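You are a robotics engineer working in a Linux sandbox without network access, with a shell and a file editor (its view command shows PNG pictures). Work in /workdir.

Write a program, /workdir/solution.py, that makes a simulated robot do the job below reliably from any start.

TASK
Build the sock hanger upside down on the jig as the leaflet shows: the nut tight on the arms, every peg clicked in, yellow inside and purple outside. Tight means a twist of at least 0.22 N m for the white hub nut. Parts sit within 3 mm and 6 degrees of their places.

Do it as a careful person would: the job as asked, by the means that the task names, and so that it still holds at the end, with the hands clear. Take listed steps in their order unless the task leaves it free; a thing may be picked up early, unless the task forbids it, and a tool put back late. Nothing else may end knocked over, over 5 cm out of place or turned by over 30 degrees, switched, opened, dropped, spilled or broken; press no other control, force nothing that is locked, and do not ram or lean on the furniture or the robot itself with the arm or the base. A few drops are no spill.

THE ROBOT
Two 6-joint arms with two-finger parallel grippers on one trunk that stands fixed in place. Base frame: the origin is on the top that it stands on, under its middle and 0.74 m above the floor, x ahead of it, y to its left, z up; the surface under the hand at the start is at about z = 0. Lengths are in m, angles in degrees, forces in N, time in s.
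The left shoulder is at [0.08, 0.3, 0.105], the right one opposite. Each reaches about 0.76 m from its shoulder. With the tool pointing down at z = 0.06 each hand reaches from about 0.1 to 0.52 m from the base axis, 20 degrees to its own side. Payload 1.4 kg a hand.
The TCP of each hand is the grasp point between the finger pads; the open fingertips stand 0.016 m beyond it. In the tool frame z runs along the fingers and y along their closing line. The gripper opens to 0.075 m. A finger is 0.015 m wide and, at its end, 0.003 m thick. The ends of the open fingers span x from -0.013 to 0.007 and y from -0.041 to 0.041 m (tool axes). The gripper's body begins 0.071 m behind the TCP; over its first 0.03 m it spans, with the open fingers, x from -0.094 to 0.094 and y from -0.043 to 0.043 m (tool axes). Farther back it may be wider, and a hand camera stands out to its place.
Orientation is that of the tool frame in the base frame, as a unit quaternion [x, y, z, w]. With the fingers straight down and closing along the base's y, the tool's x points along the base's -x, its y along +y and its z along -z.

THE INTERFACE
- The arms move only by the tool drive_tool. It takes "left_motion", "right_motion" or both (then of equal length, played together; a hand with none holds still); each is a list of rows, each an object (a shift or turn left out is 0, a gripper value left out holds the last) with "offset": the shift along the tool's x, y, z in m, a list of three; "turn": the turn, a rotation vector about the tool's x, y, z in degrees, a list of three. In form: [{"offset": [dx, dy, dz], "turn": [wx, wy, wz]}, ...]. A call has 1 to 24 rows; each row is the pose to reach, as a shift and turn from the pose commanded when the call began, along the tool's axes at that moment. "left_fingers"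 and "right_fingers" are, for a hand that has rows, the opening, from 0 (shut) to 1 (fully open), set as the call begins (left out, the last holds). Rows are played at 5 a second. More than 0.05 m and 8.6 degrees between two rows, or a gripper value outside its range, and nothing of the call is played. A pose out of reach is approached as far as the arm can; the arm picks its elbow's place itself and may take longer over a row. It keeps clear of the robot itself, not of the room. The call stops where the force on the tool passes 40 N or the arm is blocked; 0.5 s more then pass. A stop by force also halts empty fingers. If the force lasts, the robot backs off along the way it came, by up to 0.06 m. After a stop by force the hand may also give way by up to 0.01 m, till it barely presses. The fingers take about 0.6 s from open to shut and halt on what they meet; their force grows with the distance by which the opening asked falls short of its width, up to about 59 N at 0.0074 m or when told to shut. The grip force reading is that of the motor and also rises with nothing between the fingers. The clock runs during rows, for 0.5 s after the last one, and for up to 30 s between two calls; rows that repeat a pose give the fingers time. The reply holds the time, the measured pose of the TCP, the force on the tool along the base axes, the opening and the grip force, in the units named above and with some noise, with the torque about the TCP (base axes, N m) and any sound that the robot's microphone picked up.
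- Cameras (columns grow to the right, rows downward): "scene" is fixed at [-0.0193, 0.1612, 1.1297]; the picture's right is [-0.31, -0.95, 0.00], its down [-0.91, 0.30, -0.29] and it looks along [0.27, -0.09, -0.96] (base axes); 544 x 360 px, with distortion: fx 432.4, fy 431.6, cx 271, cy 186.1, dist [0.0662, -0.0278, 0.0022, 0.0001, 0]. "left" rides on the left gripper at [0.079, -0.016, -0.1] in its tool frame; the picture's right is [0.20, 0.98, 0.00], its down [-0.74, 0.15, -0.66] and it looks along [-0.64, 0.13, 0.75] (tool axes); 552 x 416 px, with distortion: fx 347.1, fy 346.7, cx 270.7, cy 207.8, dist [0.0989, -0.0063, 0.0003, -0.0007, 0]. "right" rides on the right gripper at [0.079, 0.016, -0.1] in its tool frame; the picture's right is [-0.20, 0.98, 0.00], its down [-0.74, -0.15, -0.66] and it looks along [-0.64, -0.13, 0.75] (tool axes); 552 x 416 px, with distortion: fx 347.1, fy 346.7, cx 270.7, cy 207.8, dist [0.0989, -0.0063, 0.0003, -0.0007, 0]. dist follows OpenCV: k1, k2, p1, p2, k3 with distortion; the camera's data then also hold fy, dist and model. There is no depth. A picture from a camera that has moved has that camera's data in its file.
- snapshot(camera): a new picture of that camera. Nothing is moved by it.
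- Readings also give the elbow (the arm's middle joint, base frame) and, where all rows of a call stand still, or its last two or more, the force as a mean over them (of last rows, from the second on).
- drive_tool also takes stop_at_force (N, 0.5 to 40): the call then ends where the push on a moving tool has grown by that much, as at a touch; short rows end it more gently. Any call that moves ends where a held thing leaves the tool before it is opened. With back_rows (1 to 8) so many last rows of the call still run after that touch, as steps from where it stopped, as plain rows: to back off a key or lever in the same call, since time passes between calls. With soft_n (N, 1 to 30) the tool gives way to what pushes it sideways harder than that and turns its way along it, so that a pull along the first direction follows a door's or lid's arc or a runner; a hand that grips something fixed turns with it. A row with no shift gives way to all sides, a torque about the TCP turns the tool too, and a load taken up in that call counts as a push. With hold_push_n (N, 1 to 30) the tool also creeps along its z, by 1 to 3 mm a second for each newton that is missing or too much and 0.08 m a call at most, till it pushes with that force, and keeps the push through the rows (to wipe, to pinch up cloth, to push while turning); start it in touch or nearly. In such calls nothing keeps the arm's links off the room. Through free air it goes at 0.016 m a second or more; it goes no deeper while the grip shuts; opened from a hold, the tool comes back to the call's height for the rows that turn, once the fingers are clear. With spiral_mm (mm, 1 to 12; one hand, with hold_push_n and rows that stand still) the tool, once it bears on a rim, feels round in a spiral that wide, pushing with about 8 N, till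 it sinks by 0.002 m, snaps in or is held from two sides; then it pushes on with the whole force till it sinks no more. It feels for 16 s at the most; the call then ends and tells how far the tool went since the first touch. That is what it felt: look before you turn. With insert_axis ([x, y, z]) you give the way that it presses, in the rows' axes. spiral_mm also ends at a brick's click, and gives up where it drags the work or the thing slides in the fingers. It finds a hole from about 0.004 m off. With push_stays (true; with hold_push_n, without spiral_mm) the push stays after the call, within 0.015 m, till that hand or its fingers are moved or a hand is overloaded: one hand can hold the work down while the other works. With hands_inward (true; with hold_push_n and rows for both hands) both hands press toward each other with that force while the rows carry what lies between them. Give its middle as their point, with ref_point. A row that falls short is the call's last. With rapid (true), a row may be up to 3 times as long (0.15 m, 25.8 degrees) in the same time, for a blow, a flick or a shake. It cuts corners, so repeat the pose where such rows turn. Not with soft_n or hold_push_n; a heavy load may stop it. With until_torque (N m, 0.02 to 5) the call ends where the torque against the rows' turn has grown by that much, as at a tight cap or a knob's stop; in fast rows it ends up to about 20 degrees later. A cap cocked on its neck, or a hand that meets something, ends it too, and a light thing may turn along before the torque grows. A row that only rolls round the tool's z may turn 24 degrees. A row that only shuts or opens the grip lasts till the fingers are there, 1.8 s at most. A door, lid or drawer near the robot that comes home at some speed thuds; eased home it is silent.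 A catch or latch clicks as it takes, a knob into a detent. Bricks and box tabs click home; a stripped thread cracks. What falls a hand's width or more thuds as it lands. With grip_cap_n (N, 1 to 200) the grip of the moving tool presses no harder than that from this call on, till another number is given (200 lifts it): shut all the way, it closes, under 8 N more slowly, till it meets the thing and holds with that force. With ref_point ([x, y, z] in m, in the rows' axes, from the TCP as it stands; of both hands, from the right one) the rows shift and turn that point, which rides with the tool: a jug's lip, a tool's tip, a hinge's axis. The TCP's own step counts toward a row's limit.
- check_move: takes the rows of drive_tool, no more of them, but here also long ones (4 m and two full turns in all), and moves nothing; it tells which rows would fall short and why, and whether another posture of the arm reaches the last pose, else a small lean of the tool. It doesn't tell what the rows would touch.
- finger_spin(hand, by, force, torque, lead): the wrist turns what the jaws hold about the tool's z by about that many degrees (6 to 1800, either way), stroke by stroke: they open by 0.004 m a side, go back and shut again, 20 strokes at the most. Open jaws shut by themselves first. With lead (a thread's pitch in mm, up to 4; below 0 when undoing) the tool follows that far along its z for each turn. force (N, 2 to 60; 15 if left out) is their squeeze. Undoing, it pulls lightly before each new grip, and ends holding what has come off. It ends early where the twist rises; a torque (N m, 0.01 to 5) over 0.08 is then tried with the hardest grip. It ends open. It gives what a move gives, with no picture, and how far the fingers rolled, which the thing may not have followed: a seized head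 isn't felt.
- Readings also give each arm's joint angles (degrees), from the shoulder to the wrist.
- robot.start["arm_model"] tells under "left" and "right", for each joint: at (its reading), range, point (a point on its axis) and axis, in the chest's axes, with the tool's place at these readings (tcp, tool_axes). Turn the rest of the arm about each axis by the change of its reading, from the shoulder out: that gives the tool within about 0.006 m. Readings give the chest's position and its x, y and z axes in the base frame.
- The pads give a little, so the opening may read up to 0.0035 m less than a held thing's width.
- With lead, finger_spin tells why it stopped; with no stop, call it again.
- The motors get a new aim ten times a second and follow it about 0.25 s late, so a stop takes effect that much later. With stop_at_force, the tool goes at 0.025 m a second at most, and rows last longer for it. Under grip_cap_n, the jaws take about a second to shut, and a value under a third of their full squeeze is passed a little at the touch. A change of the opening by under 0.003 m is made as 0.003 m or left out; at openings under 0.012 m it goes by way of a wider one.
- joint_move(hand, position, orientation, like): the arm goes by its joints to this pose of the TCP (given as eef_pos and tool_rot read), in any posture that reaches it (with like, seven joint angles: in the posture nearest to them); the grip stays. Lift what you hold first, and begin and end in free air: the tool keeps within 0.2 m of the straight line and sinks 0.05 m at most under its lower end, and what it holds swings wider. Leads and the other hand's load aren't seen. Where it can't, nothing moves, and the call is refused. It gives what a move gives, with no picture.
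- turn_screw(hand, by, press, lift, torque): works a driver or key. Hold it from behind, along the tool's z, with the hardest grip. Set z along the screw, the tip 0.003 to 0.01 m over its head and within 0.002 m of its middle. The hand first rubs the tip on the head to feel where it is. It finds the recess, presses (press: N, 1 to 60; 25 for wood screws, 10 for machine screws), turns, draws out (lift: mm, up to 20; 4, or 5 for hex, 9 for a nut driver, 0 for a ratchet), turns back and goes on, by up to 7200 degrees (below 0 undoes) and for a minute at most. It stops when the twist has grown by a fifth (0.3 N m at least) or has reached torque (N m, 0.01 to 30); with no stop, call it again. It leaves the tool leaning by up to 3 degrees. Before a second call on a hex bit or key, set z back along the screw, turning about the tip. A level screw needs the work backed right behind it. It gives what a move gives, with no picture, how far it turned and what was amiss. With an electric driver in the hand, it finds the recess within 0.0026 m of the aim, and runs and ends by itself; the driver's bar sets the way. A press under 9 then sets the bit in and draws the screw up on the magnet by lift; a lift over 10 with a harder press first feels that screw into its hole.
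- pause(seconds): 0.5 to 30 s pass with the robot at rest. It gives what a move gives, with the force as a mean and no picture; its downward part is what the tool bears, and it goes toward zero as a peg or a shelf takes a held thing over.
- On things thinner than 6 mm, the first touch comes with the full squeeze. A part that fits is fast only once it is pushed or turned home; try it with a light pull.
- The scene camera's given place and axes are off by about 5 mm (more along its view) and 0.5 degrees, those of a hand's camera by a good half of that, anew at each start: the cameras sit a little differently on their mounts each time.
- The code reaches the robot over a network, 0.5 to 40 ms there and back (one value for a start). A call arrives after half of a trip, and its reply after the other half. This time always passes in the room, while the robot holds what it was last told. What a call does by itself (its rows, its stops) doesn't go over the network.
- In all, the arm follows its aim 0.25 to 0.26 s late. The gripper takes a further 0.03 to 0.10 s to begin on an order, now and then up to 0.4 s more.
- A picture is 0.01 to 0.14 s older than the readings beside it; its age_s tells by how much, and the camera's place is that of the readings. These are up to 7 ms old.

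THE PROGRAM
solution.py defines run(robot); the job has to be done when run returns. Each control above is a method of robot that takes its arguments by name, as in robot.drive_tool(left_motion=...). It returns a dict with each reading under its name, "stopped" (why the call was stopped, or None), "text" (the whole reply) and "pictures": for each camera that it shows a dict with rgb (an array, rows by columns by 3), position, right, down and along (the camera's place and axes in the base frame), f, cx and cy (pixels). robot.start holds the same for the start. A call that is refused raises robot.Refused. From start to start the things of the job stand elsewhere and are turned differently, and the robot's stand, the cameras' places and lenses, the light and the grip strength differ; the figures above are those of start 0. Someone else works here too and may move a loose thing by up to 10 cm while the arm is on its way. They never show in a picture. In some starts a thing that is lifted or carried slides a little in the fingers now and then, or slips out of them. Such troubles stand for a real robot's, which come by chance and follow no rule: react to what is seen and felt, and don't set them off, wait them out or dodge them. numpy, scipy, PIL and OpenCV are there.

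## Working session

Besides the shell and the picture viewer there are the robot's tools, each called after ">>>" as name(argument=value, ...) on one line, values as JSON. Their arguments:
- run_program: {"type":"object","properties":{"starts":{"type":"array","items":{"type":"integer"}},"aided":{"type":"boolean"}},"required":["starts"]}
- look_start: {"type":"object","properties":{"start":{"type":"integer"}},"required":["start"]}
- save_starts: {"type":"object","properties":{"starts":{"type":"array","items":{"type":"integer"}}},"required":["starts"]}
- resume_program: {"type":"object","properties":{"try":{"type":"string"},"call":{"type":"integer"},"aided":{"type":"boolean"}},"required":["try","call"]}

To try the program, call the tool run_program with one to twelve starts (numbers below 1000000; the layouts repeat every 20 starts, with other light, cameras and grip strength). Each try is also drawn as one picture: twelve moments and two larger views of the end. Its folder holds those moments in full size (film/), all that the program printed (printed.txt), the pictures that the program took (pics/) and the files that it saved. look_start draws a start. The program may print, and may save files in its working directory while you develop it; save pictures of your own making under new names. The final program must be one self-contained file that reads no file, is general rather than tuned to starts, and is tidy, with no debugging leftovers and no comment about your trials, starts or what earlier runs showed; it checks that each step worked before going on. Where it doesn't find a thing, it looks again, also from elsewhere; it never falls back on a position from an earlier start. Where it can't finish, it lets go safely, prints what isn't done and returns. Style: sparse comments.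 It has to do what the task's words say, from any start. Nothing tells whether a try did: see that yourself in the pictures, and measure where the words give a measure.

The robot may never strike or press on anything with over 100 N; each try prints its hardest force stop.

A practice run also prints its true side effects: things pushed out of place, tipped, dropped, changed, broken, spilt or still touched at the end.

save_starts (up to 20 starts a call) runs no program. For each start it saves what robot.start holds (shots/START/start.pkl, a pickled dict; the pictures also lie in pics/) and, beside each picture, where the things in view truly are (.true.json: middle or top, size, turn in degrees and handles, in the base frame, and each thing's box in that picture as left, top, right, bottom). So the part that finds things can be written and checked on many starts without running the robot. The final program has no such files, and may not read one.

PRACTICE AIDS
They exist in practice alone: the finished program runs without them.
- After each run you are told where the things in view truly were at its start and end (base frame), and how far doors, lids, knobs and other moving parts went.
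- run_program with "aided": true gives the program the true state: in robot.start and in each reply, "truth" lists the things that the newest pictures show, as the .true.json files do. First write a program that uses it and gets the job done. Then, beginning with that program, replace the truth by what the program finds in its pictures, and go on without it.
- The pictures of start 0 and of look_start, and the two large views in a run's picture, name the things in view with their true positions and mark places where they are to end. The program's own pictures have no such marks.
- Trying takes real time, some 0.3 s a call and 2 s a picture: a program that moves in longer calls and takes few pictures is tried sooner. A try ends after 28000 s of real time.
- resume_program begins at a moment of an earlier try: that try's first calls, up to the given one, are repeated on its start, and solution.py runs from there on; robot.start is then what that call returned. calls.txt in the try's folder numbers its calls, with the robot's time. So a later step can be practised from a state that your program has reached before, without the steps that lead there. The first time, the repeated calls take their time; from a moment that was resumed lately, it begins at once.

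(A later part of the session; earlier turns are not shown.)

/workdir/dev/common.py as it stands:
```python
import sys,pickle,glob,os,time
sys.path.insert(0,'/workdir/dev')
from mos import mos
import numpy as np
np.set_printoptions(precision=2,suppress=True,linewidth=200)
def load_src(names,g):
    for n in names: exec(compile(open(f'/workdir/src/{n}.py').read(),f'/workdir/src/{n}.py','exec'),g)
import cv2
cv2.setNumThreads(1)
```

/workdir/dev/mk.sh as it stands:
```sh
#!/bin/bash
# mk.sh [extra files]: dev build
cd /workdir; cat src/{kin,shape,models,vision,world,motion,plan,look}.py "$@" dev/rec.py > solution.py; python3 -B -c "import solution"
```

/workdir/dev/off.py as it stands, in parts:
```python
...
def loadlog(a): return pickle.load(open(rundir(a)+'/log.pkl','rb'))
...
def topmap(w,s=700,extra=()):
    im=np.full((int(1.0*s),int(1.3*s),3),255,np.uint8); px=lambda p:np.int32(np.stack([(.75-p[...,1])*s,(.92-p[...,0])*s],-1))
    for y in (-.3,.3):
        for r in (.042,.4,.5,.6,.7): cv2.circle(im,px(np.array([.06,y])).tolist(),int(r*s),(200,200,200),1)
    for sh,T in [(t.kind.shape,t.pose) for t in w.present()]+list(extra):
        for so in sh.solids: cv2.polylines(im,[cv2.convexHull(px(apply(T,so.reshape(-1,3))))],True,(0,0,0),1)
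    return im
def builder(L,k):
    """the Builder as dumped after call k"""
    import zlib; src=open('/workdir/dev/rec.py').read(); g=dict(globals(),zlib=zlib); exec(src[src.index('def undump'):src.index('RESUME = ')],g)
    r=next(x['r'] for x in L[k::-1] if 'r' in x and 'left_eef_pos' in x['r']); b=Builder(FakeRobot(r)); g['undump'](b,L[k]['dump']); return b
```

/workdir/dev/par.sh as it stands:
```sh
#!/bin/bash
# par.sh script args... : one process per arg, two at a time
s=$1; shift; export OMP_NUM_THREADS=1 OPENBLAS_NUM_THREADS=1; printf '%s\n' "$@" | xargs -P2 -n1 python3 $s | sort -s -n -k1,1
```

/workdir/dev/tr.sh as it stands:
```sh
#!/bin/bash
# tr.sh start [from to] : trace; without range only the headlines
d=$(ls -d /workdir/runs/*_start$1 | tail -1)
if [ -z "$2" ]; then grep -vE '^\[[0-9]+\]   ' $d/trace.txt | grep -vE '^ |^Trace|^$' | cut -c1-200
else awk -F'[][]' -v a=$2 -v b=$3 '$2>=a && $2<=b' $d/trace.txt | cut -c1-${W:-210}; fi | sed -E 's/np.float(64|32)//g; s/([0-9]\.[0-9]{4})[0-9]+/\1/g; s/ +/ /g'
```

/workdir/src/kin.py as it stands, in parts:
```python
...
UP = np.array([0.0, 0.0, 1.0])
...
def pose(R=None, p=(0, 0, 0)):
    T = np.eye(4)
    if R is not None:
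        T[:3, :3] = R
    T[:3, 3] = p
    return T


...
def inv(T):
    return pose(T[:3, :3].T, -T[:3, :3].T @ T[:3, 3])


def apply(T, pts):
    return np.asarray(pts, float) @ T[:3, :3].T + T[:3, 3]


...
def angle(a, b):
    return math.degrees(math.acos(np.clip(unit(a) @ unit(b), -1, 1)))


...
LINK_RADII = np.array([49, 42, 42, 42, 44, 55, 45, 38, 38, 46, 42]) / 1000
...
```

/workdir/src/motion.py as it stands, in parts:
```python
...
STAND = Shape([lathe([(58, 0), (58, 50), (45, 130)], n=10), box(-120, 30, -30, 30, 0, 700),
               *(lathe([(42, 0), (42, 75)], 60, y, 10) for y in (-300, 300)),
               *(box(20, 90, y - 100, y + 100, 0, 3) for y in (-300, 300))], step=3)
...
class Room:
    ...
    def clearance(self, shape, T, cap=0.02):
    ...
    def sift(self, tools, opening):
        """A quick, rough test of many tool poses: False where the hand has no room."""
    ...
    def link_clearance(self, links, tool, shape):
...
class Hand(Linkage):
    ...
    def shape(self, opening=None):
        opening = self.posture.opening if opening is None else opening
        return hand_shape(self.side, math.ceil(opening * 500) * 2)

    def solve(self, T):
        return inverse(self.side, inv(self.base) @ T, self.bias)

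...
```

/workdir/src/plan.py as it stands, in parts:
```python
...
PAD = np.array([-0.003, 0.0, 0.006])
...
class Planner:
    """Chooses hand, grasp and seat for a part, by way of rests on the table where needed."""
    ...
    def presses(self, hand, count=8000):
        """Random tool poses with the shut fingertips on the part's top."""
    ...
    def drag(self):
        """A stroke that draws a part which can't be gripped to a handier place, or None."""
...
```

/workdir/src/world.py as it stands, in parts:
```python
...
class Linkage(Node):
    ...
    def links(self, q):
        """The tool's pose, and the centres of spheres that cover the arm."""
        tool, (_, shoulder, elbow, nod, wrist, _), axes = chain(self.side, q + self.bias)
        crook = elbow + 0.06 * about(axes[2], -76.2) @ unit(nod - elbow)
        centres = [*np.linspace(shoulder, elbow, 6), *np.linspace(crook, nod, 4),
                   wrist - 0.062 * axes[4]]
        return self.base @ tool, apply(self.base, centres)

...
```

```bash
cd /workdir && cat src/world.py
```

```text
# ------------------------------------------------------- what is known where

Posture = namedtuple("Posture", "joints slack opening")

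CAMERA_MOUNT = {
    "left": pose(rotation(np.radians((-34.36, -27.97, 74.7))), (0.079, -0.016, -0.1)),
    "right": pose(rotation(np.radians((-29.4, -36.2, 96.85))), (0.079, 0.016, -0.1))}
DRIFT = np.array([0.045, 0.03, 0.02, 0.035, 0.05, 0.03])
USUAL_JOINTS = np.array([0.0, 26.0, 75.0, 80.0, 90.0, 0.0])
SPOTS = np.mgrid[-0.05:0.8:0.015, -0.9:0.9:0.015, 0:1].reshape(3, -1).T
LAYERS = np.array([0.014, 0.066])
SLIP = spread(3, 0.1, 3, 0.3, 8, 0.3)
SLIPS = [pose(about((0, 1, 0), turn), (x, 0, z)) for turn in (0, 15, -15, 35, -35)
         for x in (0, 0.008, -0.008) for z in (0, 0.008)]


class Belief:
    """One Kalman filter over the arms' geometry and the poses of all things."""

    def __init__(self):
        self.nodes, self.cov = [], np.zeros((0, 0))

    def enrol(self, node, size):
        self.nodes.append(node)
        self.cov = np.pad(self.cov, (0, size))
        return slice(len(self.cov) - size, len(self.cov))

    def reset(self, node, cov):
        self.cov[node.slot] = self.cov[:, node.slot] = 0
        self.cov[node.slot, node.slot] = cov

    def relative(self, thing, camera):
        """Sensitivity and covariance of a thing's pose as a camera sees it."""
        H = adjoint(inv(thing.pose)) @ (thing.jacobian() - camera.jacobian())
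        return H, H @ self.cov @ H.T + thing.kind.noise

    def update(self, H, cov, fit):
        gain = np.linalg.solve(cov, H @ self.cov).T
        self.cov -= gain @ (cov - fit.cov) @ gain.T
        self.cov = (self.cov + self.cov.T) / 2
        change = gain @ fit.step
        for node in self.nodes:
            if node.known:
                node.correct(change[node.slot])


class Node:
    """An uncertain pose that rides on its parent's."""

    def __init__(self, belief, size=6):
        self.belief, self.slot = belief, belief.enrol(self, size)
        self.parent = self.local = None

    @property
    def known(self):
        return self.local is not None

    @property
    def pose(self):
        return self.parent.pose @ self.local if self.parent else self.local

    def put(self, T, cov, axes=None, parent=None):
        self.parent, self.local = parent, inv(parent.pose) @ T if parent else T
        self.belief.reset(self, 0)
        self.loosen(cov, axes)

    def hand_to(self, parent):
        """Let it ride on another parent from where it is."""
        T, cov = self.pose, self.belief.cov
        H = adjoint(inv(T)) @ (self.jacobian() - parent.jacobian())
        cov[self.slot] = H @ cov
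        cov[:, self.slot] = cov @ H.T
        self.parent, self.local = parent, inv(parent.pose) @ T

    def loosen(self, cov, axes=None):
        A = np.eye(6) if axes is None else adjoint(inv(self.pose) @ axes)
        self.belief.cov[self.slot, self.slot] += A @ cov @ A.T

    def jacobian(self):
        J = self.parent.jacobian() if self.parent else np.zeros((6, len(self.belief.cov)))
        J[:, self.slot] = self.own_jacobian()
        return J

    def own_jacobian(self):
        return adjoint(self.pose)

    def correct(self, change):
        self.local = nudged(self.local, change)


class Thing(Node):
    def __init__(self, belief, kind, colour):
        super().__init__(belief)
        self.kind, self.colour = kind, colour
        self.edge_colour = colour if kind.marks is kind.shape else None
        self.seen_in = self.seat = self.last_place = None
        self.share = self.clearest = 0.0

    def __str__(self):
        return f"{self.colour} peg" if self.kind is PEG else self.kind.name

    @property
    def centre(self):
        return apply(self.pose, self.kind.shape.centre)

    @property
    def top(self):
        return np.append(self.centre[:2], apply(self.pose, self.kind.shape.corners)[:, 2].max())

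    @property
    def loose(self):
        return self.known and not self.seat and not isinstance(self.parent, Linkage)

    def lay(self, T, shift, turn):
        """Take it to rest at T, give or take a shift (mm) and a turn on its support."""
        self.put(T, self.kind.play)
        self.loosen(spread(shift, shift, 0.1, 0.05, 0.05, turn), pose(None, self.centre))

    def relabel(self, twin):
        A, cov = adjoint(inv(twin)), self.belief.cov
        self.local = self.local @ twin
        cov[self.slot] = A @ cov[self.slot]
        cov[:, self.slot] = cov[:, self.slot] @ A.T

    def unsettle(self, shift):
        if isinstance(self.parent, Thing):
            return self.parent.unsettle(shift / 2)
        turn = math.degrees(shift / 1000 / self.kind.shape.radius)
        free = 1.0 if self.parent or self.kind is HUB else 0.1
        self.loosen(spread(shift, shift, free * shift, free * turn, free * turn, turn),
                    pose(None, self.centre))

    def forget(self):
        self.parent = self.local = self.seen_in = self.seat = None
        self.clearest = 0.0


class Linkage(Node):
    """An arm's true tool pose: each joint has an offset, a sag, a backlash and a drift."""

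    def __init__(self, belief, side):
        super().__init__(belief, 24)
        self.side, self.foot = side, np.array([0.06, 0.3 * SIDE[side], 0.0])
        self.parent, self.camera = Node(belief), Node(belief)
        self.parent.local = spun(flat(0.002, 0, 0, 0), (0, 1, 0), -0.9, self.foot + 0.064 * UP)
        self.camera.parent, self.camera.local = self, CAMERA_MOUNT[side]
        tool, points, axes = chain(side, USUAL_JOINTS)
        self.recentring = -twists(points - tool[:3, 3], axes)[:3] * (0, 0, 0, 1, 0.8, 0.8)
        self.errors = np.zeros((4, 6))
        self.errors[0, 1:3], self.errors[2, 0] = 0.25, 0.09
        self.errors[1] = 0, 0.05, 0, 0.5, 1.27, 0
        self.parts = [Thing(belief, kind, "black") for kind in (*FINGERS, RAIL)]
        self.posture = self.load = self.other = None
        self.doubt()

    def doubt(self, share=1.0):
        """Give up all, or a share, of the trust in what has been learned about the arm."""
        if share == 1:
            for node in (self, self.parent, self.camera):
                self.belief.reset(node, 0)
        offset, sag = (0.6, 0.5, 0.5, 2, 1.6, 2.7), (0, 0.02, 0.02, 0.12, 0.2, 0.2)
        deviations = share * np.r_[offset, sag, 0.04, [0.02] * 5, DRIFT]
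        self.belief.cov[self.slot, self.slot] += np.diag(deviations ** 2)
        self.parent.loosen(share ** 2 * spread(4, 3, 2, 0.2, 0.4, 0), pose(None, self.foot))
        self.camera.loosen(share ** 2 * spread(2.7, 2.7, 4, 0.2, 0.2, 0.2))

    def read(self, reply):
        q = np.delete(reply[f"{self.side}_joint angles"], 2)
        tool, points, axes = chain(self.side, q)
        J = twists(points - tool[:3, 3], axes)[:3] * 1000
        miss = (reply[f"{self.side}_eef_pos"] - tool[:3, 3]) * 1000
        q = q + J.T @ np.linalg.solve(J @ J.T + 4 * np.eye(3), miss)
        slack = self.slack_at(q) if self.posture else np.zeros(6)
        self.take(Posture(q, slack, reply[f"{self.side}_gripper_width"]))

    def slack_at(self, q):
        return np.clip(self.posture.slack - (q - self.posture.joints) / 0.17, -1, 1)

    def drift_kept(self, q):
        return np.exp(-abs(q - self.posture.joints) / 3)

    def bias_at(self, q):
        causes = np.ones(6), gravity_torques(self.side, q), self.slack_at(q), self.drift_kept(q)
        return (self.errors * causes).sum(0)

    def take(self, posture):
        if self.posture:
            kept = self.drift_kept(posture.joints)
            drift = np.arange(self.slot.stop - 6, self.slot.stop)
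            self.errors[3] *= kept
            self.belief.cov[drift] *= kept[:, None]
            self.belief.cov[:, drift] *= kept
            self.belief.cov[drift, drift] += (1 - kept ** 2) * DRIFT ** 2
        self.posture = posture
        self.causes = np.array([np.ones(6), gravity_torques(self.side, posture.joints),
                                posture.slack, np.ones(6)])
        for part, s in zip(self.parts, (0.5, -0.5, 0)):
            part.parent, part.local = self, pose(None, (0, s * posture.opening, 0))
        self.correct(np.zeros(24))

    def correct(self, change):
        self.errors += change.reshape(4, 6)
        self.bias = (self.errors * self.causes).sum(0)
        tool, *self.joint_axes = chain(self.side, self.posture.joints + self.bias)
        self.local = shifted(tool, self.recentring @ self.errors[0])

    def links(self, q):
        """The tool's pose, and the centres of spheres that cover the arm."""
        tool, (_, shoulder, elbow, nod, wrist, _), axes = chain(self.side, q + self.bias)
        crook = elbow + 0.06 * about(axes[2], -76.2) @ unit(nod - elbow)
        centres = [*np.linspace(shoulder, elbow, 6), *np.linspace(crook, nod, 4),
                   wrist - 0.062 * axes[4]]
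        return self.base @ tool, apply(self.base, centres)

    @property
    def base(self):
        return self.parent.pose @ pose(None, self.recentring @ self.errors[0])

    def own_jacobian(self):
        J = np.tile(twists(*self.joint_axes), 4) * self.causes.ravel()
        J[:3, :6] += self.recentring
        return adjoint(self.parent.pose) @ J


def screened(eye, pts, things):
    blocked = np.zeros(len(pts), bool)
    for thing in things:
        back = inv(thing.pose)
        blocked |= thing.kind.shape.blocks(apply(back, eye), apply(back, pts))
    return blocked


def replayed(views):
    """Each view in turn, with its arm's model set back to the posture it had then."""
    for view in views:
        now = view.hand.posture
        view.hand.take(view.posture)
        yield view
        view.hand.take(now)


class World:
    """Finds the things in the hand cameras' pictures and keeps track of them."""

    def __init__(self, belief):
        self.belief, self.rng = belief, np.random.default_rng(0)
        self.jig, self.block = Thing(belief, JIG, "slot"), Thing(belief, BLOCK, "slot")
        self.tray, self.leaflet = Thing(belief, TRAY, "pegs"), Thing(belief, LEAFLET, "white")
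        self.hub, self.nut = Thing(belief, HUB, "white"), Thing(belief, NUT, "white")
        self.arms = [Thing(belief, ARM, "teal") for _ in range(6)]
        self.pegs = [Thing(belief, PEG, colour) for colour in PEG_HOLES for _ in range(6)]
        self.parts = [self.hub, self.nut, *self.arms, *self.pegs]
        self.things = [self.jig, *self.arms, self.block, self.hub, self.nut, *self.pegs,
                       self.tray, self.leaflet]
        self.former_places = []
        self.traces = {t.colour: np.zeros((2, len(LAYERS), len(SPOTS))) for t in self.things}

    def present(self):
        return [thing for thing in self.things if thing.known]

    def axes(self):
        """The jig's place, with x across the slot and away from the robot."""
        axes = self.jig.pose @ flat(0, 0, 0, 90)
        return axes @ flat(0, 0, 0, 0 if axes[:2, 0] @ (axes[:2, 3] + (0.3, 0)) > 0 else 180)

    def support(self, pts):
        """Height of the top under each point."""
        height = np.zeros(np.shape(pts)[:-1])
        for stand in (self.jig, self.block, self.tray):
            top = stand.kind.shape.high
            if stand.known:
                over = (abs(apply(inv(stand.pose), pts)) < top)[..., :2].all(-1)
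                height = np.maximum(height, top[2] * over)
        return height[()]

    def on_table(self, spots):
        """Whether spots lie on the stretch of table that the robot and the things mark out."""
        back = inv(self.axes())
        marks = apply(back, [0 * UP, *self.former_places, *(t.centre for t in self.present())])
        x, y, _ = apply(back, spots).T
        return (x > marks[0, 0] + 0.02) & (y > marks[:, 1].min() - 0.02) & (y < marks[:, 1].max() + 0.02)

    def sunk(self, part):
        """How far a part has to be lifted to come free of what it stands in."""
        upright = part.kind in (HUB, PEG) and part.pose[2, 2] > 0.9
        if part.parent is self.hub:
            return 0.009 if part.kind is ARM else 0.014
        return -part.kind.shape.low[2] if upright else 0.0

    def free_holes(self):
        pegs = [apply(inv(self.tray.pose), peg.centre) for peg in self.pegs if peg.known]
        return [hole for hole in TRAY_HOLES
                if np.linalg.norm(1000 * np.array(pegs) - hole - 15 * UP, axis=1).min() > 35]

    def hidden(self, view, skip, pts):
        others = [other for other in view.hand.parts + self.present() if other is not skip]
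        return screened(view.camera[:3, 3], pts, others)

    def edges(self, view, thing, T):
        """The thing's edge samples that the view would show if it were at T."""
        shape, eye = thing.kind.shape, apply(inv(T), view.camera[:3, 3])
        index, contour, lands = shape.outline(eye)
        points, tangents = shape.points[index], shape.tangents[index]
        uv, ahead = view.project(apply(T, [points, points + tangents]))
        length = np.linalg.norm(ahead - uv, axis=1) * (points[:, 2] > thing.kind.fitted_above)
        use = np.flatnonzero(shape.rank[index] < length / (3 if thing.edge_colour else 5))
        use = use[~shape.blocks(eye, points[use])]
        total = max(len(use), 1)
        use = use[view.lookup(view.inside, uv[use])]
        use = use[~self.hidden(view, thing, apply(T, points[use]))]
        return Edges(points[use], tangents[use], lands[use], contour[use], shape.rim[index[use]],
                     len(use) / total)

    def refine(self, view, thing, prior, cov, start, reach):
        for width in ([reach, 3] if reach > 5 else [reach]):
            edges = self.edges(view, thing, start)
            if len(edges.points) < 20:
                return None, edges.share
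            fit = view.fit(edges, thing.edge_colour, prior, cov, start, width)
            start = fit.pose
        return fit, edges.share

    def patch(self, view, thing, centre, reach, mask=None):
        mask = view.colours[thing.colour] if mask is None else mask
        return Patch(view, mask, centre, thing.kind.marks.radius, reach,
                     functools.partial(self.hidden, view, thing))

    def track(self, view, thing, least_share=0.25):
        """Update a thing from a view: True if it is there, False if not, None if unclear."""
        T, kind = thing.pose, thing.kind
        probes = kind.shape.probes[::7]
        uv = view.project(apply(T, probes))
        shown = view.lookup(view.inside, uv)
        far = np.linalg.norm(thing.centre - view.camera[:3, 3]) > 0.3 + 5 * kind.shape.radius
        if far or shown.mean() < 0.6 * least_share:
            return None
        H, cov = self.belief.relative(thing, view.hand.camera)
        moves = [view.project(apply(nudged(T, d), probes[shown])) - uv[shown]
                 for d in np.linalg.cholesky(cov).T]
        doubt = min(2.5 * math.sqrt(np.square(moves).sum((0, 2)).mean()) + 1.5, 60)
        start, reach = T, doubt
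        if kind is TRAY and doubt > 6 or (
                kind is PEG and doubt > 0.018 * view.pixels_per_metre(thing.centre)
< truncated lines 346-390 >
... thing)

    def cover(self, view, thing):
        """Share of a thing's expected silhouette that has its colour, if that can be seen."""
        uv = np.argwhere(view.silhouette([thing], 0))[::7, ::-1]
        if len(uv) < 25 or np.linalg.norm(thing.centre - view.camera[:3, 3]) > 0.4:
            return None
        depth = apply(inv(view.camera), thing.centre)[2] + 0.5 * thing.kind.shape.radius
        rays = np.column_stack([(uv - view.middle) / view.focal, np.ones(len(uv))])
        pts, floor = apply(view.camera, rays * depth), self.support(thing.centre) + 0.003
        pts = np.where(pts[:, 2:] < floor, view.ground(uv, floor), pts)
        shown = view.lookup(view.inside, uv) & ~self.hidden(view, thing, pts)
        shown &= view.lookup(view.colours["black"], uv) < 0.5
        framed = view.lookup(view.inside, view.project(apply(thing.pose, thing.kind.shape.probes)))
        if depth < 0.05 or shown.mean() < 0.6 or framed.mean() < 0.5:
            return None
        return view.lookup(view.colours[thing.colour], uv[shown]).mean()

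    def check_slip(self, view, part):
        """Start afresh on a held part's pose where another one explains the view better."""
        T, tool = part.pose, view.hand.pose
        cov, A = self.belief.relative(part, view.hand.camera)[1], adjoint(inv(T) @ tool)
        stay, _ = self.refine(view, part, T, cov, T, 7)
        if stay is None or self.obscured(view.hand, tool) > 0.3:
            return
        best = stay._replace(score=stay.score + 0.06)
        for slip, reach in itertools.product(SLIPS, (7, 20)):
            start = tool @ slip @ part.local
            fit, _ = self.refine(view, part, start, cov + A @ SLIP @ A.T, start, reach)
            if fit and fit.score > best.score and fit.count > 0.6 * stay.count:
                best = fit
            if reach > 7 and best.score > 1.1 * part.kind.score:
                break
        moved = (np.array(gap(best.pose, stay.pose)) > (0.001, 1.5)).any()
        if moved and best.score > 0.85 * part.kind.score:
            note("slip", stay.score, best.score, gap(best.pose, T))  # DEV
            part.local = inv(tool) @ best.pose
            part.loosen(SLIP / 4, tool)

    def obscured(self, hand, tool):
        """Share of a hand's load that other things would hide from its camera."""
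        pts = apply(tool @ hand.load.local, hand.load.kind.shape.probes[::3])
        eye = (tool @ hand.camera.local)[:3, 3]
        others = [thing for thing in self.present() if thing is not hand.load]
        return np.average(screened(eye, pts, others), weights=np.square(pts - eye).sum(1) ** -2)

    def update(self, view):
        """Take in a new view: measure what is known, drop what has gone, find what is missing."""
        for part in self.parts:
            if part.parent is view.hand:
                self.check_slip(view, part)
        self.observe(view)
        for part in self.parts:
            if part.known and part.seen_in is not view and part.loose:
                cover = self.cover(view, part)
                if cover is not None and cover < 0.25:
                    note("gone", part, cover)  # DEV
                    self.lose(part)
        self.discover(view, [*self.parts, self.block])
        if self.hub.loose and self.sunk(self.hub) and not self.block.known:
            self.locate_block([view])

    def discover(self, view, things):
        """Try the missing ones of these things on the blobs that nothing known explains."""
        for colour in dict.fromkeys(thing.colour for thing in things if not thing.known):
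            alike = [t for t in self.present() if t.edge_colour == colour]
            coloured = view.colours[colour] * view.inside
            mask = coloured * ~view.silhouette(alike, 3)
            solid = cv2.morphologyEx(np.uint8(mask > 0.5), cv2.MORPH_OPEN, np.ones((3, 3)))
            count, labels = cv2.connectedComponents(cv2.dilate(solid, np.ones((5, 5))))
            areas = np.bincount(labels[solid > 0], minlength=count)
            hints = np.zeros(mask.shape)
            for label in [k for k in np.argsort(-areas)[:12] if areas[k] > 30]:
                blob = (labels == label) * mask
                missing = {t.kind: t for t in things if t.colour == colour and not t.known}
                guesses = [(*match, thing) for thing in missing.values()
                           for match in self._guess(view, thing, blob, coloured - mask)]
                if missing and not self._explain(view, guesses, blob.sum()):
                    hints[labels == label] = view.on_wood(labels == label) if guesses else -1
            spots = self.spots().reshape(-1, 3)
            uv = view.project(spots)
            shown = view.lookup(view.inside & ~view.gripper, uv)
            shown[shown] = ~self.hidden(view, None, spots[shown])
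            weight = shown * (0.06 / np.square(spots - view.camera[:3, 3]).sum(1)).clip(0, 1)
            self.traces[colour] += np.reshape([weight * view.lookup(hints, uv), weight],
                                              self.traces[colour].shape)

    def spots(self):
        return SPOTS + UP * (self.support(SPOTS) + LAYERS[:, None])[..., None]

    def lose(self, part):
        if part.known:
            part.last_place = part.centre
            part.forget()
            near = np.linalg.norm((SPOTS - part.last_place)[:, :2], axis=1) < 0.3
            self.traces[part.colour][..., near] = 0

    def likely_spot(self, part):
        """Where to look for a part: at unexplained colour, else where nobody has looked yet."""
        origin = self.jig.centre if part.last_place is None else part.last_place
        reach = 0.35 if part.last_place is None else 0.1
        prior = 0.12 / (1 + np.square((SPOTS - origin)[:, :2] / reach).sum(1))
        layers = 2 if part is self.hub else 1
        hits, looks = self.traces[part.colour][:, :layers]
        chance, spots = (hits + prior) / (looks + 0.4), self.spots()[:layers]
        chance[1:] -= 0.3 + 10 * self.support(SPOTS)
        for thing in self.present():
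            if thing.colour == part.colour and thing in self.parts:
                chance *= thing.kind.shape.distance(apply(inv(thing.pose), spots[0])) > 0.02
        chance *= ramp(STAND.distance(spots[0]), 0.005, 0.03) * ramp(SPOTS[:, 0], -0.1, 0.1)
        chance *= np.hypot(SPOTS[:, 0] - 0.06, abs(SPOTS[:, 1]) - 0.3) < 0.78
        chance *= abs(apply(inv(self.axes()), SPOTS)[:, 0] + 0.05) < 0.41
        if self.leaflet.known:
            x, y, _ = apply(inv(self.leaflet.pose), SPOTS).T
            chance *= (x < -0.01) | (abs(y) > 0.23)
        spot = spots.reshape(-1, 3)[chance.argmax()]
        near = np.exp(-np.square((spots - spot) / 0.06).sum(2))
        looks += near * (0.5 + 0.5 * looks)
        return spot

    def _explain(self, view, guesses, area):
        guesses = [g for g in guesses if g[0] > 0.25 * area and g[2] > 0.75 and g[3] > 0.7]
        guesses.sort(key=lambda guess: -guess[0])
        best = None
        for gain, T, _, _, thing in guesses[:6 + len(guesses) // 10]:
            thing.lay(T, 5, 5)
            cov = self.belief.relative(thing, view.hand.camera)[1]
            fit, _ = self.refine(view, thing, T, cov, T, 8 if thing.edge_colour else 20)
            thing.forget()
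            merit = fit.score / thing.kind.score + gain / area if fit else 0
            if fit and (best is None or merit > best[0]):
                best = merit, thing, T, fit.pose
        if best is None:
            return False
        _, thing, T, fitted = best
        centre, goal = (apply(U, thing.kind.marks.centre) for U in (T, fitted))
        axis = 2 if math.hypot(*T[:2, 2]) > 0.5 else 0
        T = spun(T, UP, heading(fitted[:3, axis]) - heading(T[:3, axis]), centre)
        if thing.kind is HUB:
            T = T @ flat(0, 0, 0, heading(T[:3, :3].T @ fitted[:3, 0]))
        thing.lay(shifted(T, view.ground(view.project(goal), centre[2]) - centre), 2, 2)
        self.identify(view, thing)
        thing.lay(thing.pose, 30, 6)
        least_share = 0.3 if thing is self.jig else 0.55
        if not self._crowded(view, thing) and self.track(view, thing, least_share):
            note("found", view, thing)  # DEV
            return True
        thing.forget()
        return False

    def _crowded(self, view, thing):
        reach = 0.04 if thing.kind is ARM else 0.008
        return any(other is not thing and other.kind is thing.kind and other.seen_in is not view
                   and np.linalg.norm(other.centre - thing.centre) < reach
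                   for other in self.present())

    def _guess(self, view, thing, blob, claimed):
        uv, area = np.argwhere(blob > 0.5).mean(0)[::-1], blob.sum()
        kind, floor = thing.kind, 0.0
        if thing in self.parts:
            floor = next(top for top in (JIG_TOP / 1000, TRAY_TOP / 1000, 0.0)
                         if not top or self.support(view.ground(uv, top + 0.01)) == top)
        patches = {}
        for rest in kind.rests:
            standing = kind is HUB and rest[2, 2] > 0.9
            rest = shifted(rest, UP * (max(floor, BLOCK_TOP / 1000) if standing else floor))
            height = round(apply(rest, kind.marks.centre)[2], 3)
            spot = view.ground(uv, height)
            size = area / (kind.marks.radius * view.pixels_per_metre(spot)) ** 2
            if not (0.02 < size < 4 and np.linalg.norm(spot - view.hand.foot) < 0.85):
                continue
            if height not in patches:
                reach = 0.45 * kind.marks.radius * view.pixels_per_metre(spot)
                patches[height] = self.patch(view, thing, spot, reach, blob + claimed / 2)
            round_one = kind is NUT and abs(rest[2, 2]) > 0.9
            step = 360 if round_one else 15 if thing.colour == "white" else 6
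            for yaw in range(0, kind.period, step):
                yield patches[height].match(kind.marks, flat(*spot[:2], 0, yaw) @ rest)

    def locate_tray(self, views):
        """Search for the tray's pattern of pegs, and tell the colour in each hole."""
        cell = 0.005
        grid = np.moveaxis(np.mgrid[-0.1:0.8:cell, -0.8:0.8:cell, 0.045:0.061:0.015], 0, -1)
        yellow = purple = looks = 0.0
        for view in replayed(views):
            uv = view.project(grid)
            weight = view.lookup(view.inside & ~view.gripper, uv)
            weight = weight / np.square(grid - view.camera[:3, 3]).sum(-1)
            yellow += (view.lookup(view.colours["yellow"], uv) * weight).sum(-1)
            purple += (view.lookup(view.colours["purple"], uv) * weight).sum(-1)
            looks += weight.sum(-1)
        shade = cv2.GaussianBlur((yellow - purple) / (looks + 10), (0, 0), 1)
        best = (0.15, None, None)
        for yaw in range(0, 180, 2):
            holes = np.round(apply(flat(0, 0, 0, yaw), TRAY_HOLES)[:, :2] / 1000 / cell).astype(int)
            score = np.mean([np.roll(abs(shade), -hole, (0, 1)) for hole in holes], axis=0)
            at = np.unravel_index(score.argmax(), score.shape)
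            if score[at] > best[0]:
                best = score[at], flat(*grid[at][0, :2], 0, yaw), (holes + at) % shade.shape
        note("tray", best[0])  # DEV
        if best[1] is not None:
            self.tray.lay(best[1], 5, 2)
            for peg, k in zip(self.pegs, np.argsort(-shade[tuple(best[2].T)])):
                self.stand_in_tray(peg, k)

    def stand_in_tray(self, peg, k):
        hole = self.tray.pose @ pose(None, np.divide(TRAY_HOLES[k], 1000))
        peg.put(hole, spread(0.3, 0.3, 0.1, 0.7, 0.7, 3), parent=self.tray)

    def locate_leaflet(self, views):
        """Search behind the jig for the sheet, which is cooler in tone than all around it."""
        def border(x0, x1, y0, y1, out):
            loop = oblong(x0 - out, x1 + out, y0 - out, y1 + out, 0)
            return np.concatenate(np.linspace(loop, np.roll(loop, -1, 0), 7)[1:-1])

        pairs = [np.concatenate([border(*LEAFLET_SHEET, out), border(*LEAFLET_SQUARE, -out)])
                 for out in (-6, 9)]
        axes = self.axes()
        poses = np.array([axes @ flat(x, y, 0, yaw) for x in np.arange(0.13, 0.31, 0.008)
                          for y in np.arange(-0.24, 0.245, 0.01) for yaw in range(-15, 16, 3)])
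        pts = apply_each(poses, apply(LEAFLET_FACE, pairs)[:, None] / 1000)
        score = np.zeros(len(poses))
        for view in replayed(views):
            if view.lookup(view.inside, view.project(pts[0, ::50])).mean() > 0.2:
                uv = view.project(pts)
                usable = view.inside & ~view.gripper & ~view.silhouette([self.jig], 2)
                paper, beside = view.lookup(view.warmth, uv)
                contrast = np.clip(beside - paper, -0.15, 0.15) * (paper < 0.1)
                score += (contrast * view.lookup(usable, uv).all(0)).sum(1)
        note("leaflet", score.max(), np.percentile(score, 99))  # DEV
        if score.max() > 2:
            self.leaflet.lay(poses[score.argmax()], 5, 1.5)

    def locate_block(self, views):
        """Search for the block under a standing hub, which hides its slot."""
        best = (BLOCK.score, None)
        for view in replayed(views):
            if not self.track(view, self.hub, 0.7):
                continue
            for yaw, (x, y) in itertools.product((0, 60, 120), [(0, 0)] + [
                    (x, y) for x in np.linspace(-0.045, 0.045, 7) for y in (-0.037, 0.037)]):
                T = flat(*self.hub.pose[:2, 3], 0, heading(self.hub.pose[:3, 0]) + yaw)
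                T = T @ flat(x, y, 0, 0)
                fit, share = self.refine(view, self.block, T, spread(6, 6, 0.5, 0.2, 0.2, 4), T, 12)
                if fit and share > 0.3 and fit.score > best[0]:
                    best = fit.score, flat(*fit.pose[:2, 3], 0, heading(fit.pose[:3, 0]))
        if best[1] is not None:
            self.block.lay(best[1], 2, 2)
            self.hub.clearest = 0.0

    def digest(self, views, wanted):
        """Calibrate the arms afresh from a set of views, and map the table."""
        for hand in {view.hand for view in views}:
            hand.doubt()
        for thing in self.present():
            if thing in wanted:
                thing.forget()
                self.traces[thing.colour] *= 0
            elif not thing.parent:
                thing.lay(thing.pose, 4, 1.5)
        for view in replayed(views):
            if view.posture.opening > 0.03:
                for finger in view.hand.parts[:2]:
                    self.track(view, finger)
            self.observe(view)
            self.discover(view, wanted)

    def survey(self, views):
        self.digest(views, [*self.arms, self.jig, self.block])
        self.locate_tray(views)
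        if self.jig.known:
            self.locate_leaflet(views)
        self.digest(views, [*self.arms, self.hub, self.nut])
        if self.hub.known and self.hub.pose[2, 2] > 0.9 and not self.block.known:
            self.locate_block(views)
        self.digest(views, [])
```

```bash
cd /workdir && dev/mk.sh src/task.py && cd dev && (time ./par.sh p2.py 0 5 6 9) 2>&1 | tail -20
```

```text
0 5s t54r-169 hub r3 | arms l6+ l2 l1 l1 l2 l3 | nut l4S | r3 r3 r2 l2 r2 l4 | r2 l3 r1 r2 l4 l6
5 7s t0r-37 hub r2 | arms NONE[0.14 0.29] l2 l7+ l2 l3 l2 | nut r2 | r2 l2 r2 r6+ l2 r4 | r2 l2 r5+ r2 l2 r9+S
6 4s t139r-30 hub l18+ | arms l2 NONE[0.77 0.27] l2 l2 l4 NONE[0.68 0.3 ] | nut l2 | l2 l2 l3 l1 l1 l1 | l3 l3 l3 l1 l1 r5
9 6s t140r90 hub l21+ | arms NONE[0.78 0.35] l14+S l4 l2 NONE[0.72 0.23] l3 | nut l2 | l2 l2 l3 l1 l1 l1 | l3 l3 r6+ l1 l1 l1

real	0m14.824s
user	0m22.668s
sys	0m1.312s
```

```bash
cd /workdir && dev/tr.sh 5 | tail -22; sed -n 344,392p src/world.py
```

```text
[241] PUT arm [0.49 0.42 0.02] left cost 0.5795 w 0.0133 at [56.39 0.19 15.01] lean 10 10 to [0.27 0.11 0.07] tilt 0 0 True cpu 63
[249] down 0 [-0.55 0.44 0.04]
[252] seated arm [-0.41 0.5 0.18] 0.105
[252] DRAG None
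[256] SETBACK the arm can't be reached ['install']
[256] DRAG None
[258] SETBACK the arm can't be reached ['install']
[258] DRAG None
[260] SETBACK the arm can't be reached ['install']
[260] DRAG None
[262] SETBACK the arm can't be reached ['install']
[262] DRAG None
[265] SETBACK the arm can't be reached ['install']
[265] DRAG None
[267] SETBACK the arm can't be reached ['install']
[267] PICK arm [0.13 0.29 0.01] left cost 12.95 w 0.0145 at [-3.9 0. 14.67] lean 40 40 to [0.17 0.4 0. ] tilt 0 0 False cpu 110
[267] stale the arm lies otherwise than thought
[267] search arm [0.46 0.42 0.01]
[272] search arm [0.46 0.29 0.01]
[274] search arm [0.13 0.29 0.01]
[278] DRAG None
[280] SETBACK the arm can't be reached ['install']
        if kind is TRAY and doubt > 6 or (
                kind is PEG and doubt > 0.018 * view.pixels_per_metre(thing.centre)
                and isinstance(thing.parent, Thing)):
            return None
        if doubt > 9 and kind not in (*FINGERS, LEAFLET):
            patch = self.patch(view, thing, apply(T, kind.marks.centre), doubt)
            _, moved, share, cover = patch.match(kind.marks, T)
            if share > 0.6 and cover > 0.6:
                start, reach = moved, 6 + doubt / 5
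            elif doubt > 18:
                return False if share > 0.8 and thing.edge_colour else None
        fit, share = self.refine(view, thing, T, cov, start, reach)
        if fit is None or share < least_share:
            return None
        surprise = fit.step @ np.linalg.solve(cov, fit.step)
        note("fit", view, thing, fit, share, doubt, surprise)  # DEV
        if fit.score < kind.score * (0.75 + 0.25 * ramp(doubt, 3, 10)):
            return False if share > 0.7 else None
        if surprise > 30:
            thing.unsettle(1.0)
            view.hand.doubt(0.03)
            return None
        self.belief.update(H, cov, fit)
        thing.seen_in, thing.share = view, share
        return True

    def identify(self, view, thing):
        """Switch to a look-alike pose of the thing where that explains more of the view."""
        cov = self.belief.relative(thing, view.hand.camera)[1]
        twins, merits = [np.eye(4), *thing.kind.twins], []
        stands = [s for s in (self.jig, self.block) if s.known and thing.kind is HUB
                  and thing.pose[2, 2] > 0.9 and gap(s.pose, thing.pose)[0] < 0.1]
        for twin in twins:
            T, A = thing.pose @ twin, adjoint(inv(twin))
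            fit, _ = self.refine(view, thing, T, A @ cov @ A.T, T, 4)
            merit = fit.count * (fit.score - 0.45 + 0.05 * (T[2, 2] > 0.9)) if fit else 0.0
            merits.append(merit + sum(50 * abs(s.pose[:3, 0] @ T[:3, 0]) for s in stands))
        merits[0] += 0.5
        thing.relabel(twins[np.argmax(merits)])

    def observe(self, view):
        for thing in self.present() * 2:
            if thing.seen_in is not view and self.track(view, thing):
                clear = thing.share ** 2 * view.pixels_per_metre(thing.centre)
                if thing.kind.twins and not thing.parent and clear > 1.1 * thing.clearest:
                    thing.clearest = clear
                    self.identify(view, thing)

    def cover(self, view, thing):
```

```bash
cd /workdir && cat src/models.py; cat dev/sv.py
```

```text
# ------------------------------------------------------------------ models

JIG_TOP, TRAY_TOP, BLOCK_TOP = 70.0, 16.0, 64.0
PIN_RADIUS, ARM_HEIGHT, STEM = 24.0, 15.0, 9.5
PEG_HOLES = {"yellow": 56.0, "purple": 102.0}
TRAY_HOLES = [(x, y, TRAY_TOP) for x in (-75, -25, 25, 75) for y in (-48, 0, 48)]
LEAFLET_FACE = pose(np.column_stack([(0, -1, 0), (0.5, 0, 0.866), (-0.866, 0, 0.5)]), (0, 0, 2))
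LEAFLET_SHEET, LEAFLET_SQUARE = (-210, 210, 0, 297), (107, 197, 22, 106)

PEG_SOLIDS = [lathe([(6.2, 0), (6.2, 4)]), mirrored([(8.6, 8.2), (6.3, 42.5), (3.6, 52.3)], 11.8),
              lathe([(1.8, -STEM), (2.8, -8), (2.6, 8.2)], n=12)]
FINGER_RINGS = np.array([oblong(-6, 6.2, 0, 2.8, 15.9), oblong(-26.2, 6.5, 0, 7.4, -11),
                         oblong(-75.6, 6.3, 6, 24, -50.5), oblong(-95, 6, 7, 28, -62)])
FINGER_SOLIDS = [FINGER_RINGS[k:k + 2] for k in range(3)]


def hub_solids():
    solids = [lathe([(42, 0), (42, 4)], n=48), lathe([(7.7, 4), (7.7, 38.5), (5.8, 40.7)]),
              slab(46, 11.8, -9.4, 0)]
    wedge = np.array([[(28.1, -7.2, z), (38.8, -13.4, z), (38.8, 13.4, z), (28.1, 7.2, z)]
                      for z in (4, 11.1)])
    pin = lathe([(2.8, 4), (2.8, 12), (1.8, 13)], PIN_RADIUS, n=12)
    for k in range(6):
        solids += [wedge @ about(UP, 60 * k + 30).T, pin @ about(UP, 60 * k).T]
    bends = np.radians(np.arange(0, 271, 30))
    hook = [(0, 0, -9)] + [(16 * math.sin(a), 0, 16 * math.cos(a) - 39) for a in bends]
    return solids + [rod(a, b, 2.7) for a, b in zip(hook, hook[1:])]


class Kind:
    """A sort of thing: its shape, the coloured marks it is found by and the ways it rests."""

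    def __init__(self, name, shape, error, score, marks=None, rests=((0, 0),), period=360,
                 twins=(), play=(0, 0, 0, 0, 0, 0), fitted_above=-1.0, odd_rests=()):
        self.score = score
        self.name, self.shape, self.marks, self.period = name, shape, marks or shape, period
        self.twins, self.play, self.fitted_above = twins, spread(*play), fitted_above
        self.steady = [self.resting(*rest) for rest in rests]
        self.rests = self.steady + [self.resting(*rest) for rest in odd_rests]
        turn = math.degrees(error / 1000 / shape.radius)
        A = adjoint(pose(None, shape.centre))
        self.noise = A @ spread(error, error, error, turn, turn, turn) @ A.T

    def resting(self, tilt, roll):
        R = about((1, 0, 0), tilt) @ about(UP, roll)
        x, y, _ = R @ self.shape.centre
        return pose(R, (-x, -y, -(self.shape.corners @ R[2]).min() if tilt else 0.0))


def spread(x, y, z, tilt_x, tilt_y, yaw):
    """Covariance of a pose from deviations in mm and degrees."""
    return np.diag(np.r_[np.array([x, y, z]) / 1000, np.radians([tilt_x, tilt_y, yaw])] ** 2)


def slotted(name, solids, length, width, top, error):
    slot = slab(length, width, top - 0.1, top)
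    return Kind(name, Shape(solids, [(slot[1], UP)], 1.2), error, 0.78, Shape([slot]),
                period=180, fitted_above=0.05)


JIG = slotted("jig", [slab(290, 270, 58, JIG_TOP), box(100, 120, -125, 125, 0, 58),
                      box(-120, -100, -125, 125, 0, 58)], 47.2, 13.1, JIG_TOP, 0.3)
BLOCK = slotted("block", [slab(90, 60, 0, BLOCK_TOP)], 52, 16, BLOCK_TOP, 0.5)
TRAY = Kind("tray", Shape([slab(190, 132, 0, TRAY_TOP)], step=1.2), 0.5, 0.8,
            Shape([PEG_SOLIDS[1] + hole for hole in TRAY_HOLES], step=5), period=180,
            fitted_above=0.0155)
LEAFLET = Kind("leaflet", Shape([apply(LEAFLET_FACE, box(*LEAFLET_SHEET, -2, 0)),
                                 box(4, 150, -210, 210, 0, 1)],
                                [(apply(LEAFLET_FACE, oblong(*LEAFLET_SQUARE, 0)),
                                  LEAFLET_FACE[:3, 2])], 1.5), 3.0, 0.55, fitted_above=0.0015)
HUB = Kind("hub", Shape(hub_solids()), 0.15, 0.55, play=(0.7, 0.7, 0.7, 2.5, 2.5, 10),
           rests=[(55, 10), (55, 170)] + [(139.5, roll) for roll in range(30, 360, 60)],
           odd_rests=[(0, 0)],
           twins=[flat(0, 0, 0, yaw) for yaw in range(60, 360, 60)])
ARM = Kind("arm", Shape([box(-8.5, 22, -7, 7, 4, ARM_HEIGHT), box(22, 114, -7, 7, 0, ARM_HEIGHT)],
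                        [(ring(x, 0, ARM_HEIGHT, 3.4), UP) for x in (0, *PEG_HOLES.values())]
                        + [(ring(x, 0, 0 if x else 4, 3.4), -UP) for x in (0, *PEG_HOLES.values())]),
           0.1, 0.68, rests=[(0, 0), (90, 0), (-90, 0), (180, 0)],
           twins=[spun(spun(np.eye(4), (1, 0, 0), roll, (0, 0, 0.0075)), UP, yaw, (0.05275, 0, 0))
                  for roll in (0, 90, 180, 270) for yaw in (0, 180)][1:])
NUT = Kind("nut", Shape([lathe([(27, 0), (27, 3.7)], n=40), lathe([(17.2, 3.7), (17.2, 22)], n=32)],
                        [(ring(0, 0, 22, 8.3, 24), UP), (ring(0, 0, 0, 8.3, 24), -UP)]),
           0.15, 0.58, rests=[(0, 0), (118, 0), (180, 0)])
PEG = Kind("peg", Shape(PEG_SOLIDS), 0.25, 0.5, rests=[(90, 0), (94, 90)],
           play=(0.3, 0.3, 0, 1, 1, 3))
FINGERS = [Kind("finger", Shape([solid * (1, s, 1) for solid in FINGER_SOLIDS]), 0.3, 0.5,
                fitted_above=-0.045) for s in (1, -1)]
RAIL = Kind("rail", Shape([box(-95, 7, -50, 50, -85, -59)], step=5), 1.0, 1.0)
# sv.py run k|a-b ... [raw] [z=x0,y0,x1,y1] [c=cols] [s=scale]: overlays of snapshots
from off import *
A=sys.argv[1:]; O=dict(a.split('=') for a in A if '=' in a); ims=[]; L=loadlog(A[0]); ks=[]
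for a in A[1:]:
    if a[0]=='@': L=loadlog(a[1:])
    elif a[0].isdigit(): lo,hi=(a.split('-')*2)[:2]; ks+=[(L,k) for k in range(int(lo),min(int(hi)+1,len(L))) if L[k]['call']=='snapshot']
z=[int(x) for x in O.get('z','0,0,552,416').split(',')]; c=int(O.get('c',min(len(ks),3 if len(ks)<7 else 4 if len(ks)<17 else 5))); s=float(O.get('s',min(1650/c,900)/(z[2]-z[0])))
for L,k in ks:
    w,h,v=restore(L,k)
    im=draw(w,v,s,h.parts[2:] if 'raw' in A else None)[int(z[1]*s):int(z[3]*s),int(z[0]*s):int(z[2]*s)].copy()
    ims.append(cv2.putText(im,f'{k}{h.side[0]}',(5,22),0,.7,(0,255,255),2))
mos(ims,'/workdir/v/a.png',c)
```

```bash
cd /workdir/dev && cat > t1.py <<'E'
from off import *
L=loadlog('023:5'); b=builder(L,265); w=b.world
p=[a for a in w.arms if a.known and not a.seat][0]; print(p.pose, p.centre)
t=time.time(); P=Planner(b.hands,p); d=P.drag(); print(time.time()-t, d and (d.hand.side,d.shift,d.cost,angle(d.start[:3,2],-UP),d.start[:3,3]))
for h,r in zip(P.hands,P.rooms):
    pr=P.presses(h); print(h.side,(h.solve(pr)[1]>4).sum(),r.sift(pr,0).sum())
cv2.imwrite('/workdir/v/a.png',topmap(w,extra=[(STAND,np.eye(4))]))
E
python3 t1.py; ls /workdir/runs/023_start5 /workdir/runs/023_start5/film
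```

```text
[[-0.11  0.99 -0.    0.14]
 [-0.99 -0.11 -0.    0.34]
 [-0.    0.    1.    0.  ]
 [ 0.    0.    0.    1.  ]] [0.13 0.29 0.01]
3.876514434814453 None
left 6010 2001
right 2800 206
/workdir/runs/023_start5:
calls.txt
film
film.png
log.pkl
pics
printed.txt
solution.py
trace.txt

/workdir/runs/023_start5/film:
00_0s.png
01_21s.png
02_45s.png
03_64s.png
04_119s.png
05_150s.png
06_196s.png
07_252s.png
08_316s.png
09_374s.png
10_470s.png
11_561s.png
```

View /workdir/v/a.png

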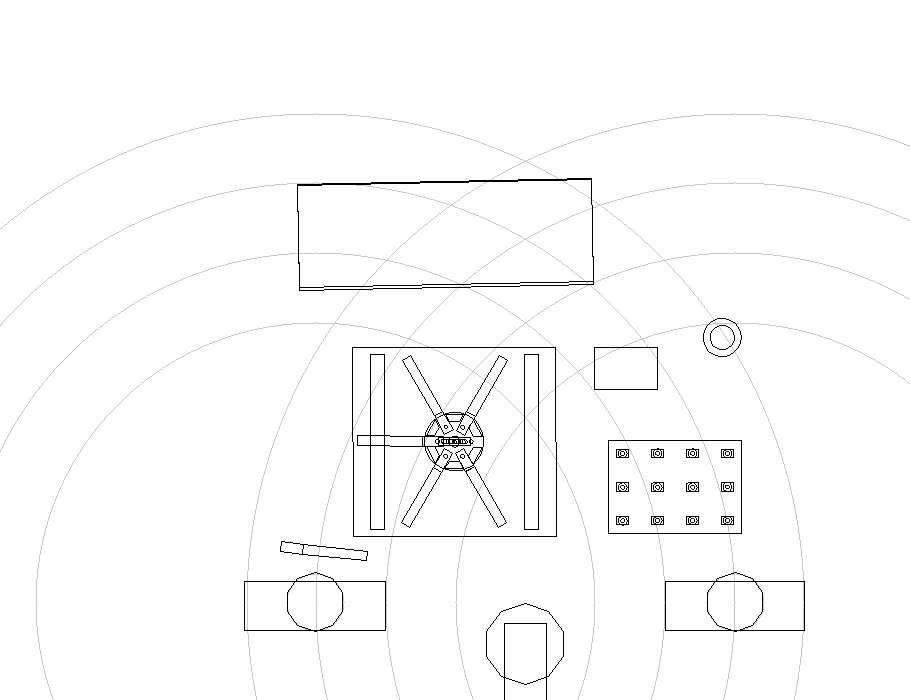

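```bash
cd /workdir/dev && grep -n "LINK_RADII\|JOINT_RANGE\|LIMITS" ../src/kin.py | head; sed -n '/^def inverse/,/^def [a-z_]*(/p' ../src/kin.py; cat > t1.py <<'E'
from off import *
L=loadlog('023:5'); b=builder(L,265); w=b.world
p=[a for a in w.arms if a.known and not a.seat][0]
P=Planner(b.hands,p); h,r=P.hands[0],P.rooms[0]
def parts(T,op):
    q,room=h.solve(T); tool,links=h.links(q); sh=h.shape(op)
    own=(np.linalg.norm(apply(inv(T), links[:4, None]) - sh.probes, axis=2).min(1)- LINK_RADII[:4])
    return f"room {room:.0f} q{q.round()} clr {r.clearance(sh,T)*1e3:.0f} own {(own*1e3).round()} link {r.link_clearance(links,T,sh)*1e3:.0f}"
for g in P.grasps:
    T=p.pose@g.tool
    if T[2,2]<-.3 and h.solve(T)[1]>0 and r.clearance(h.shape(g.opening),T)>0: print((apply(g.tool,PAD)*1e3).round(),round(angle(T[:3,2],-UP)),parts(T,g.opening))
E
python3 t1.py
```

```text
128:LINK_RADII = np.array([49, 42, 42, 42, 44, 55, 45, 38, 38, 46, 42]) / 1000
def inverse(side, T, bias=0.0):
    """Elbow-up joint angles for tool poses, and the degrees left to the nearest limit."""
    s = SIDE[side]
    wrist = T[..., :3, :3] @ WRIST_IN_TOOL + T[..., :3, 3] - (0.06, 0.3 * s, 0.105)
    azimuth = np.arctan2(wrist[..., 1], wrist[..., 0])
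    cos, sin = np.cos(azimuth)[..., None], np.sin(azimuth)[..., None]
    R = T[..., :3, :3] * (-1, 1, -1)
    ahead, aside = cos * R[..., 0, :] + sin * R[..., 1, :], cos * R[..., 1, :] - sin * R[..., 0, :]
    pitch = np.arctan2(ahead[..., 2], R[..., 2, 2])
    sway = np.arcsin(np.clip(-aside[..., 2], -1, 1))
    roll = np.arctan2(aside[..., 0], aside[..., 1])
    r = np.hypot(wrist[..., 0], wrist[..., 1]) - 0.02 + 0.074 * np.sin(pitch)
    h = wrist[..., 2] + 0.074 * np.cos(pitch)
    upper, fore, crook = 0.264, math.hypot(0.245, 0.06), math.atan2(0.06, 0.245)
    stretch = (r * r + h * h - upper ** 2 - fore ** 2) / (2 * upper * fore)
    bend = np.arccos(np.clip(stretch, -1, 1))
    shoulder = np.arctan2(r, h) - np.arctan2(fore * np.sin(bend), upper + fore * np.cos(bend))
    elbow = bend + crook
    nod = (pitch - shoulder - elbow) % (2 * math.pi) - math.pi
    q = np.degrees(np.stack([-s * azimuth, shoulder, elbow, nod, s * sway, s * roll], -1))
    q += np.subtract((0, 0, 0, 0, 90, 0), bias)
    room = np.minimum(q - JOINT_LOW, JOINT_HIGH - q).min(-1)
    return q, np.minimum(room, 500 * (1 - stretch))


def twists(points, axes):
[40.  0. 12.] 40 room 23 q[-55.   6. 147.  65.  73.  21.] clr 0 own [-1. 26. 33. 67.] link -31
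[ 0.  0. 12.] 40 room 21 q[-60.  13. 138.  67.  76.  17.] clr 0 own [27. 25. 29. 59.] link -3
[ 0.  0. 13.] 30 room 23 q[-57.   2. 142.  65.  78.  21.] clr 3 own [17. 29. 37. 71.] link -13
[ 0.  0. 13.] 20 room 25 q[-54. -10. 146.  63.  81.  27.] clr 3 own [ 5. 33. 47. 83.] link -25
[ 0.  0. 13.] 10 room 25 q[-48. -22. 150.  62.  85.  33.] clr 3 own [-7. 30. 61. 98.] link -37
[ 0.  0. 12.] 0 room 22 q[-40. -33. 153.  62.  91.  42.] clr 3 own [-19.  23.  72. 109.] link -49
[ 0.  0. 14.] 10 room 20 q[-28. -42. 155.  63.  99.  53.] clr 1 own [-28.  18.  68. 107.] link -58
```

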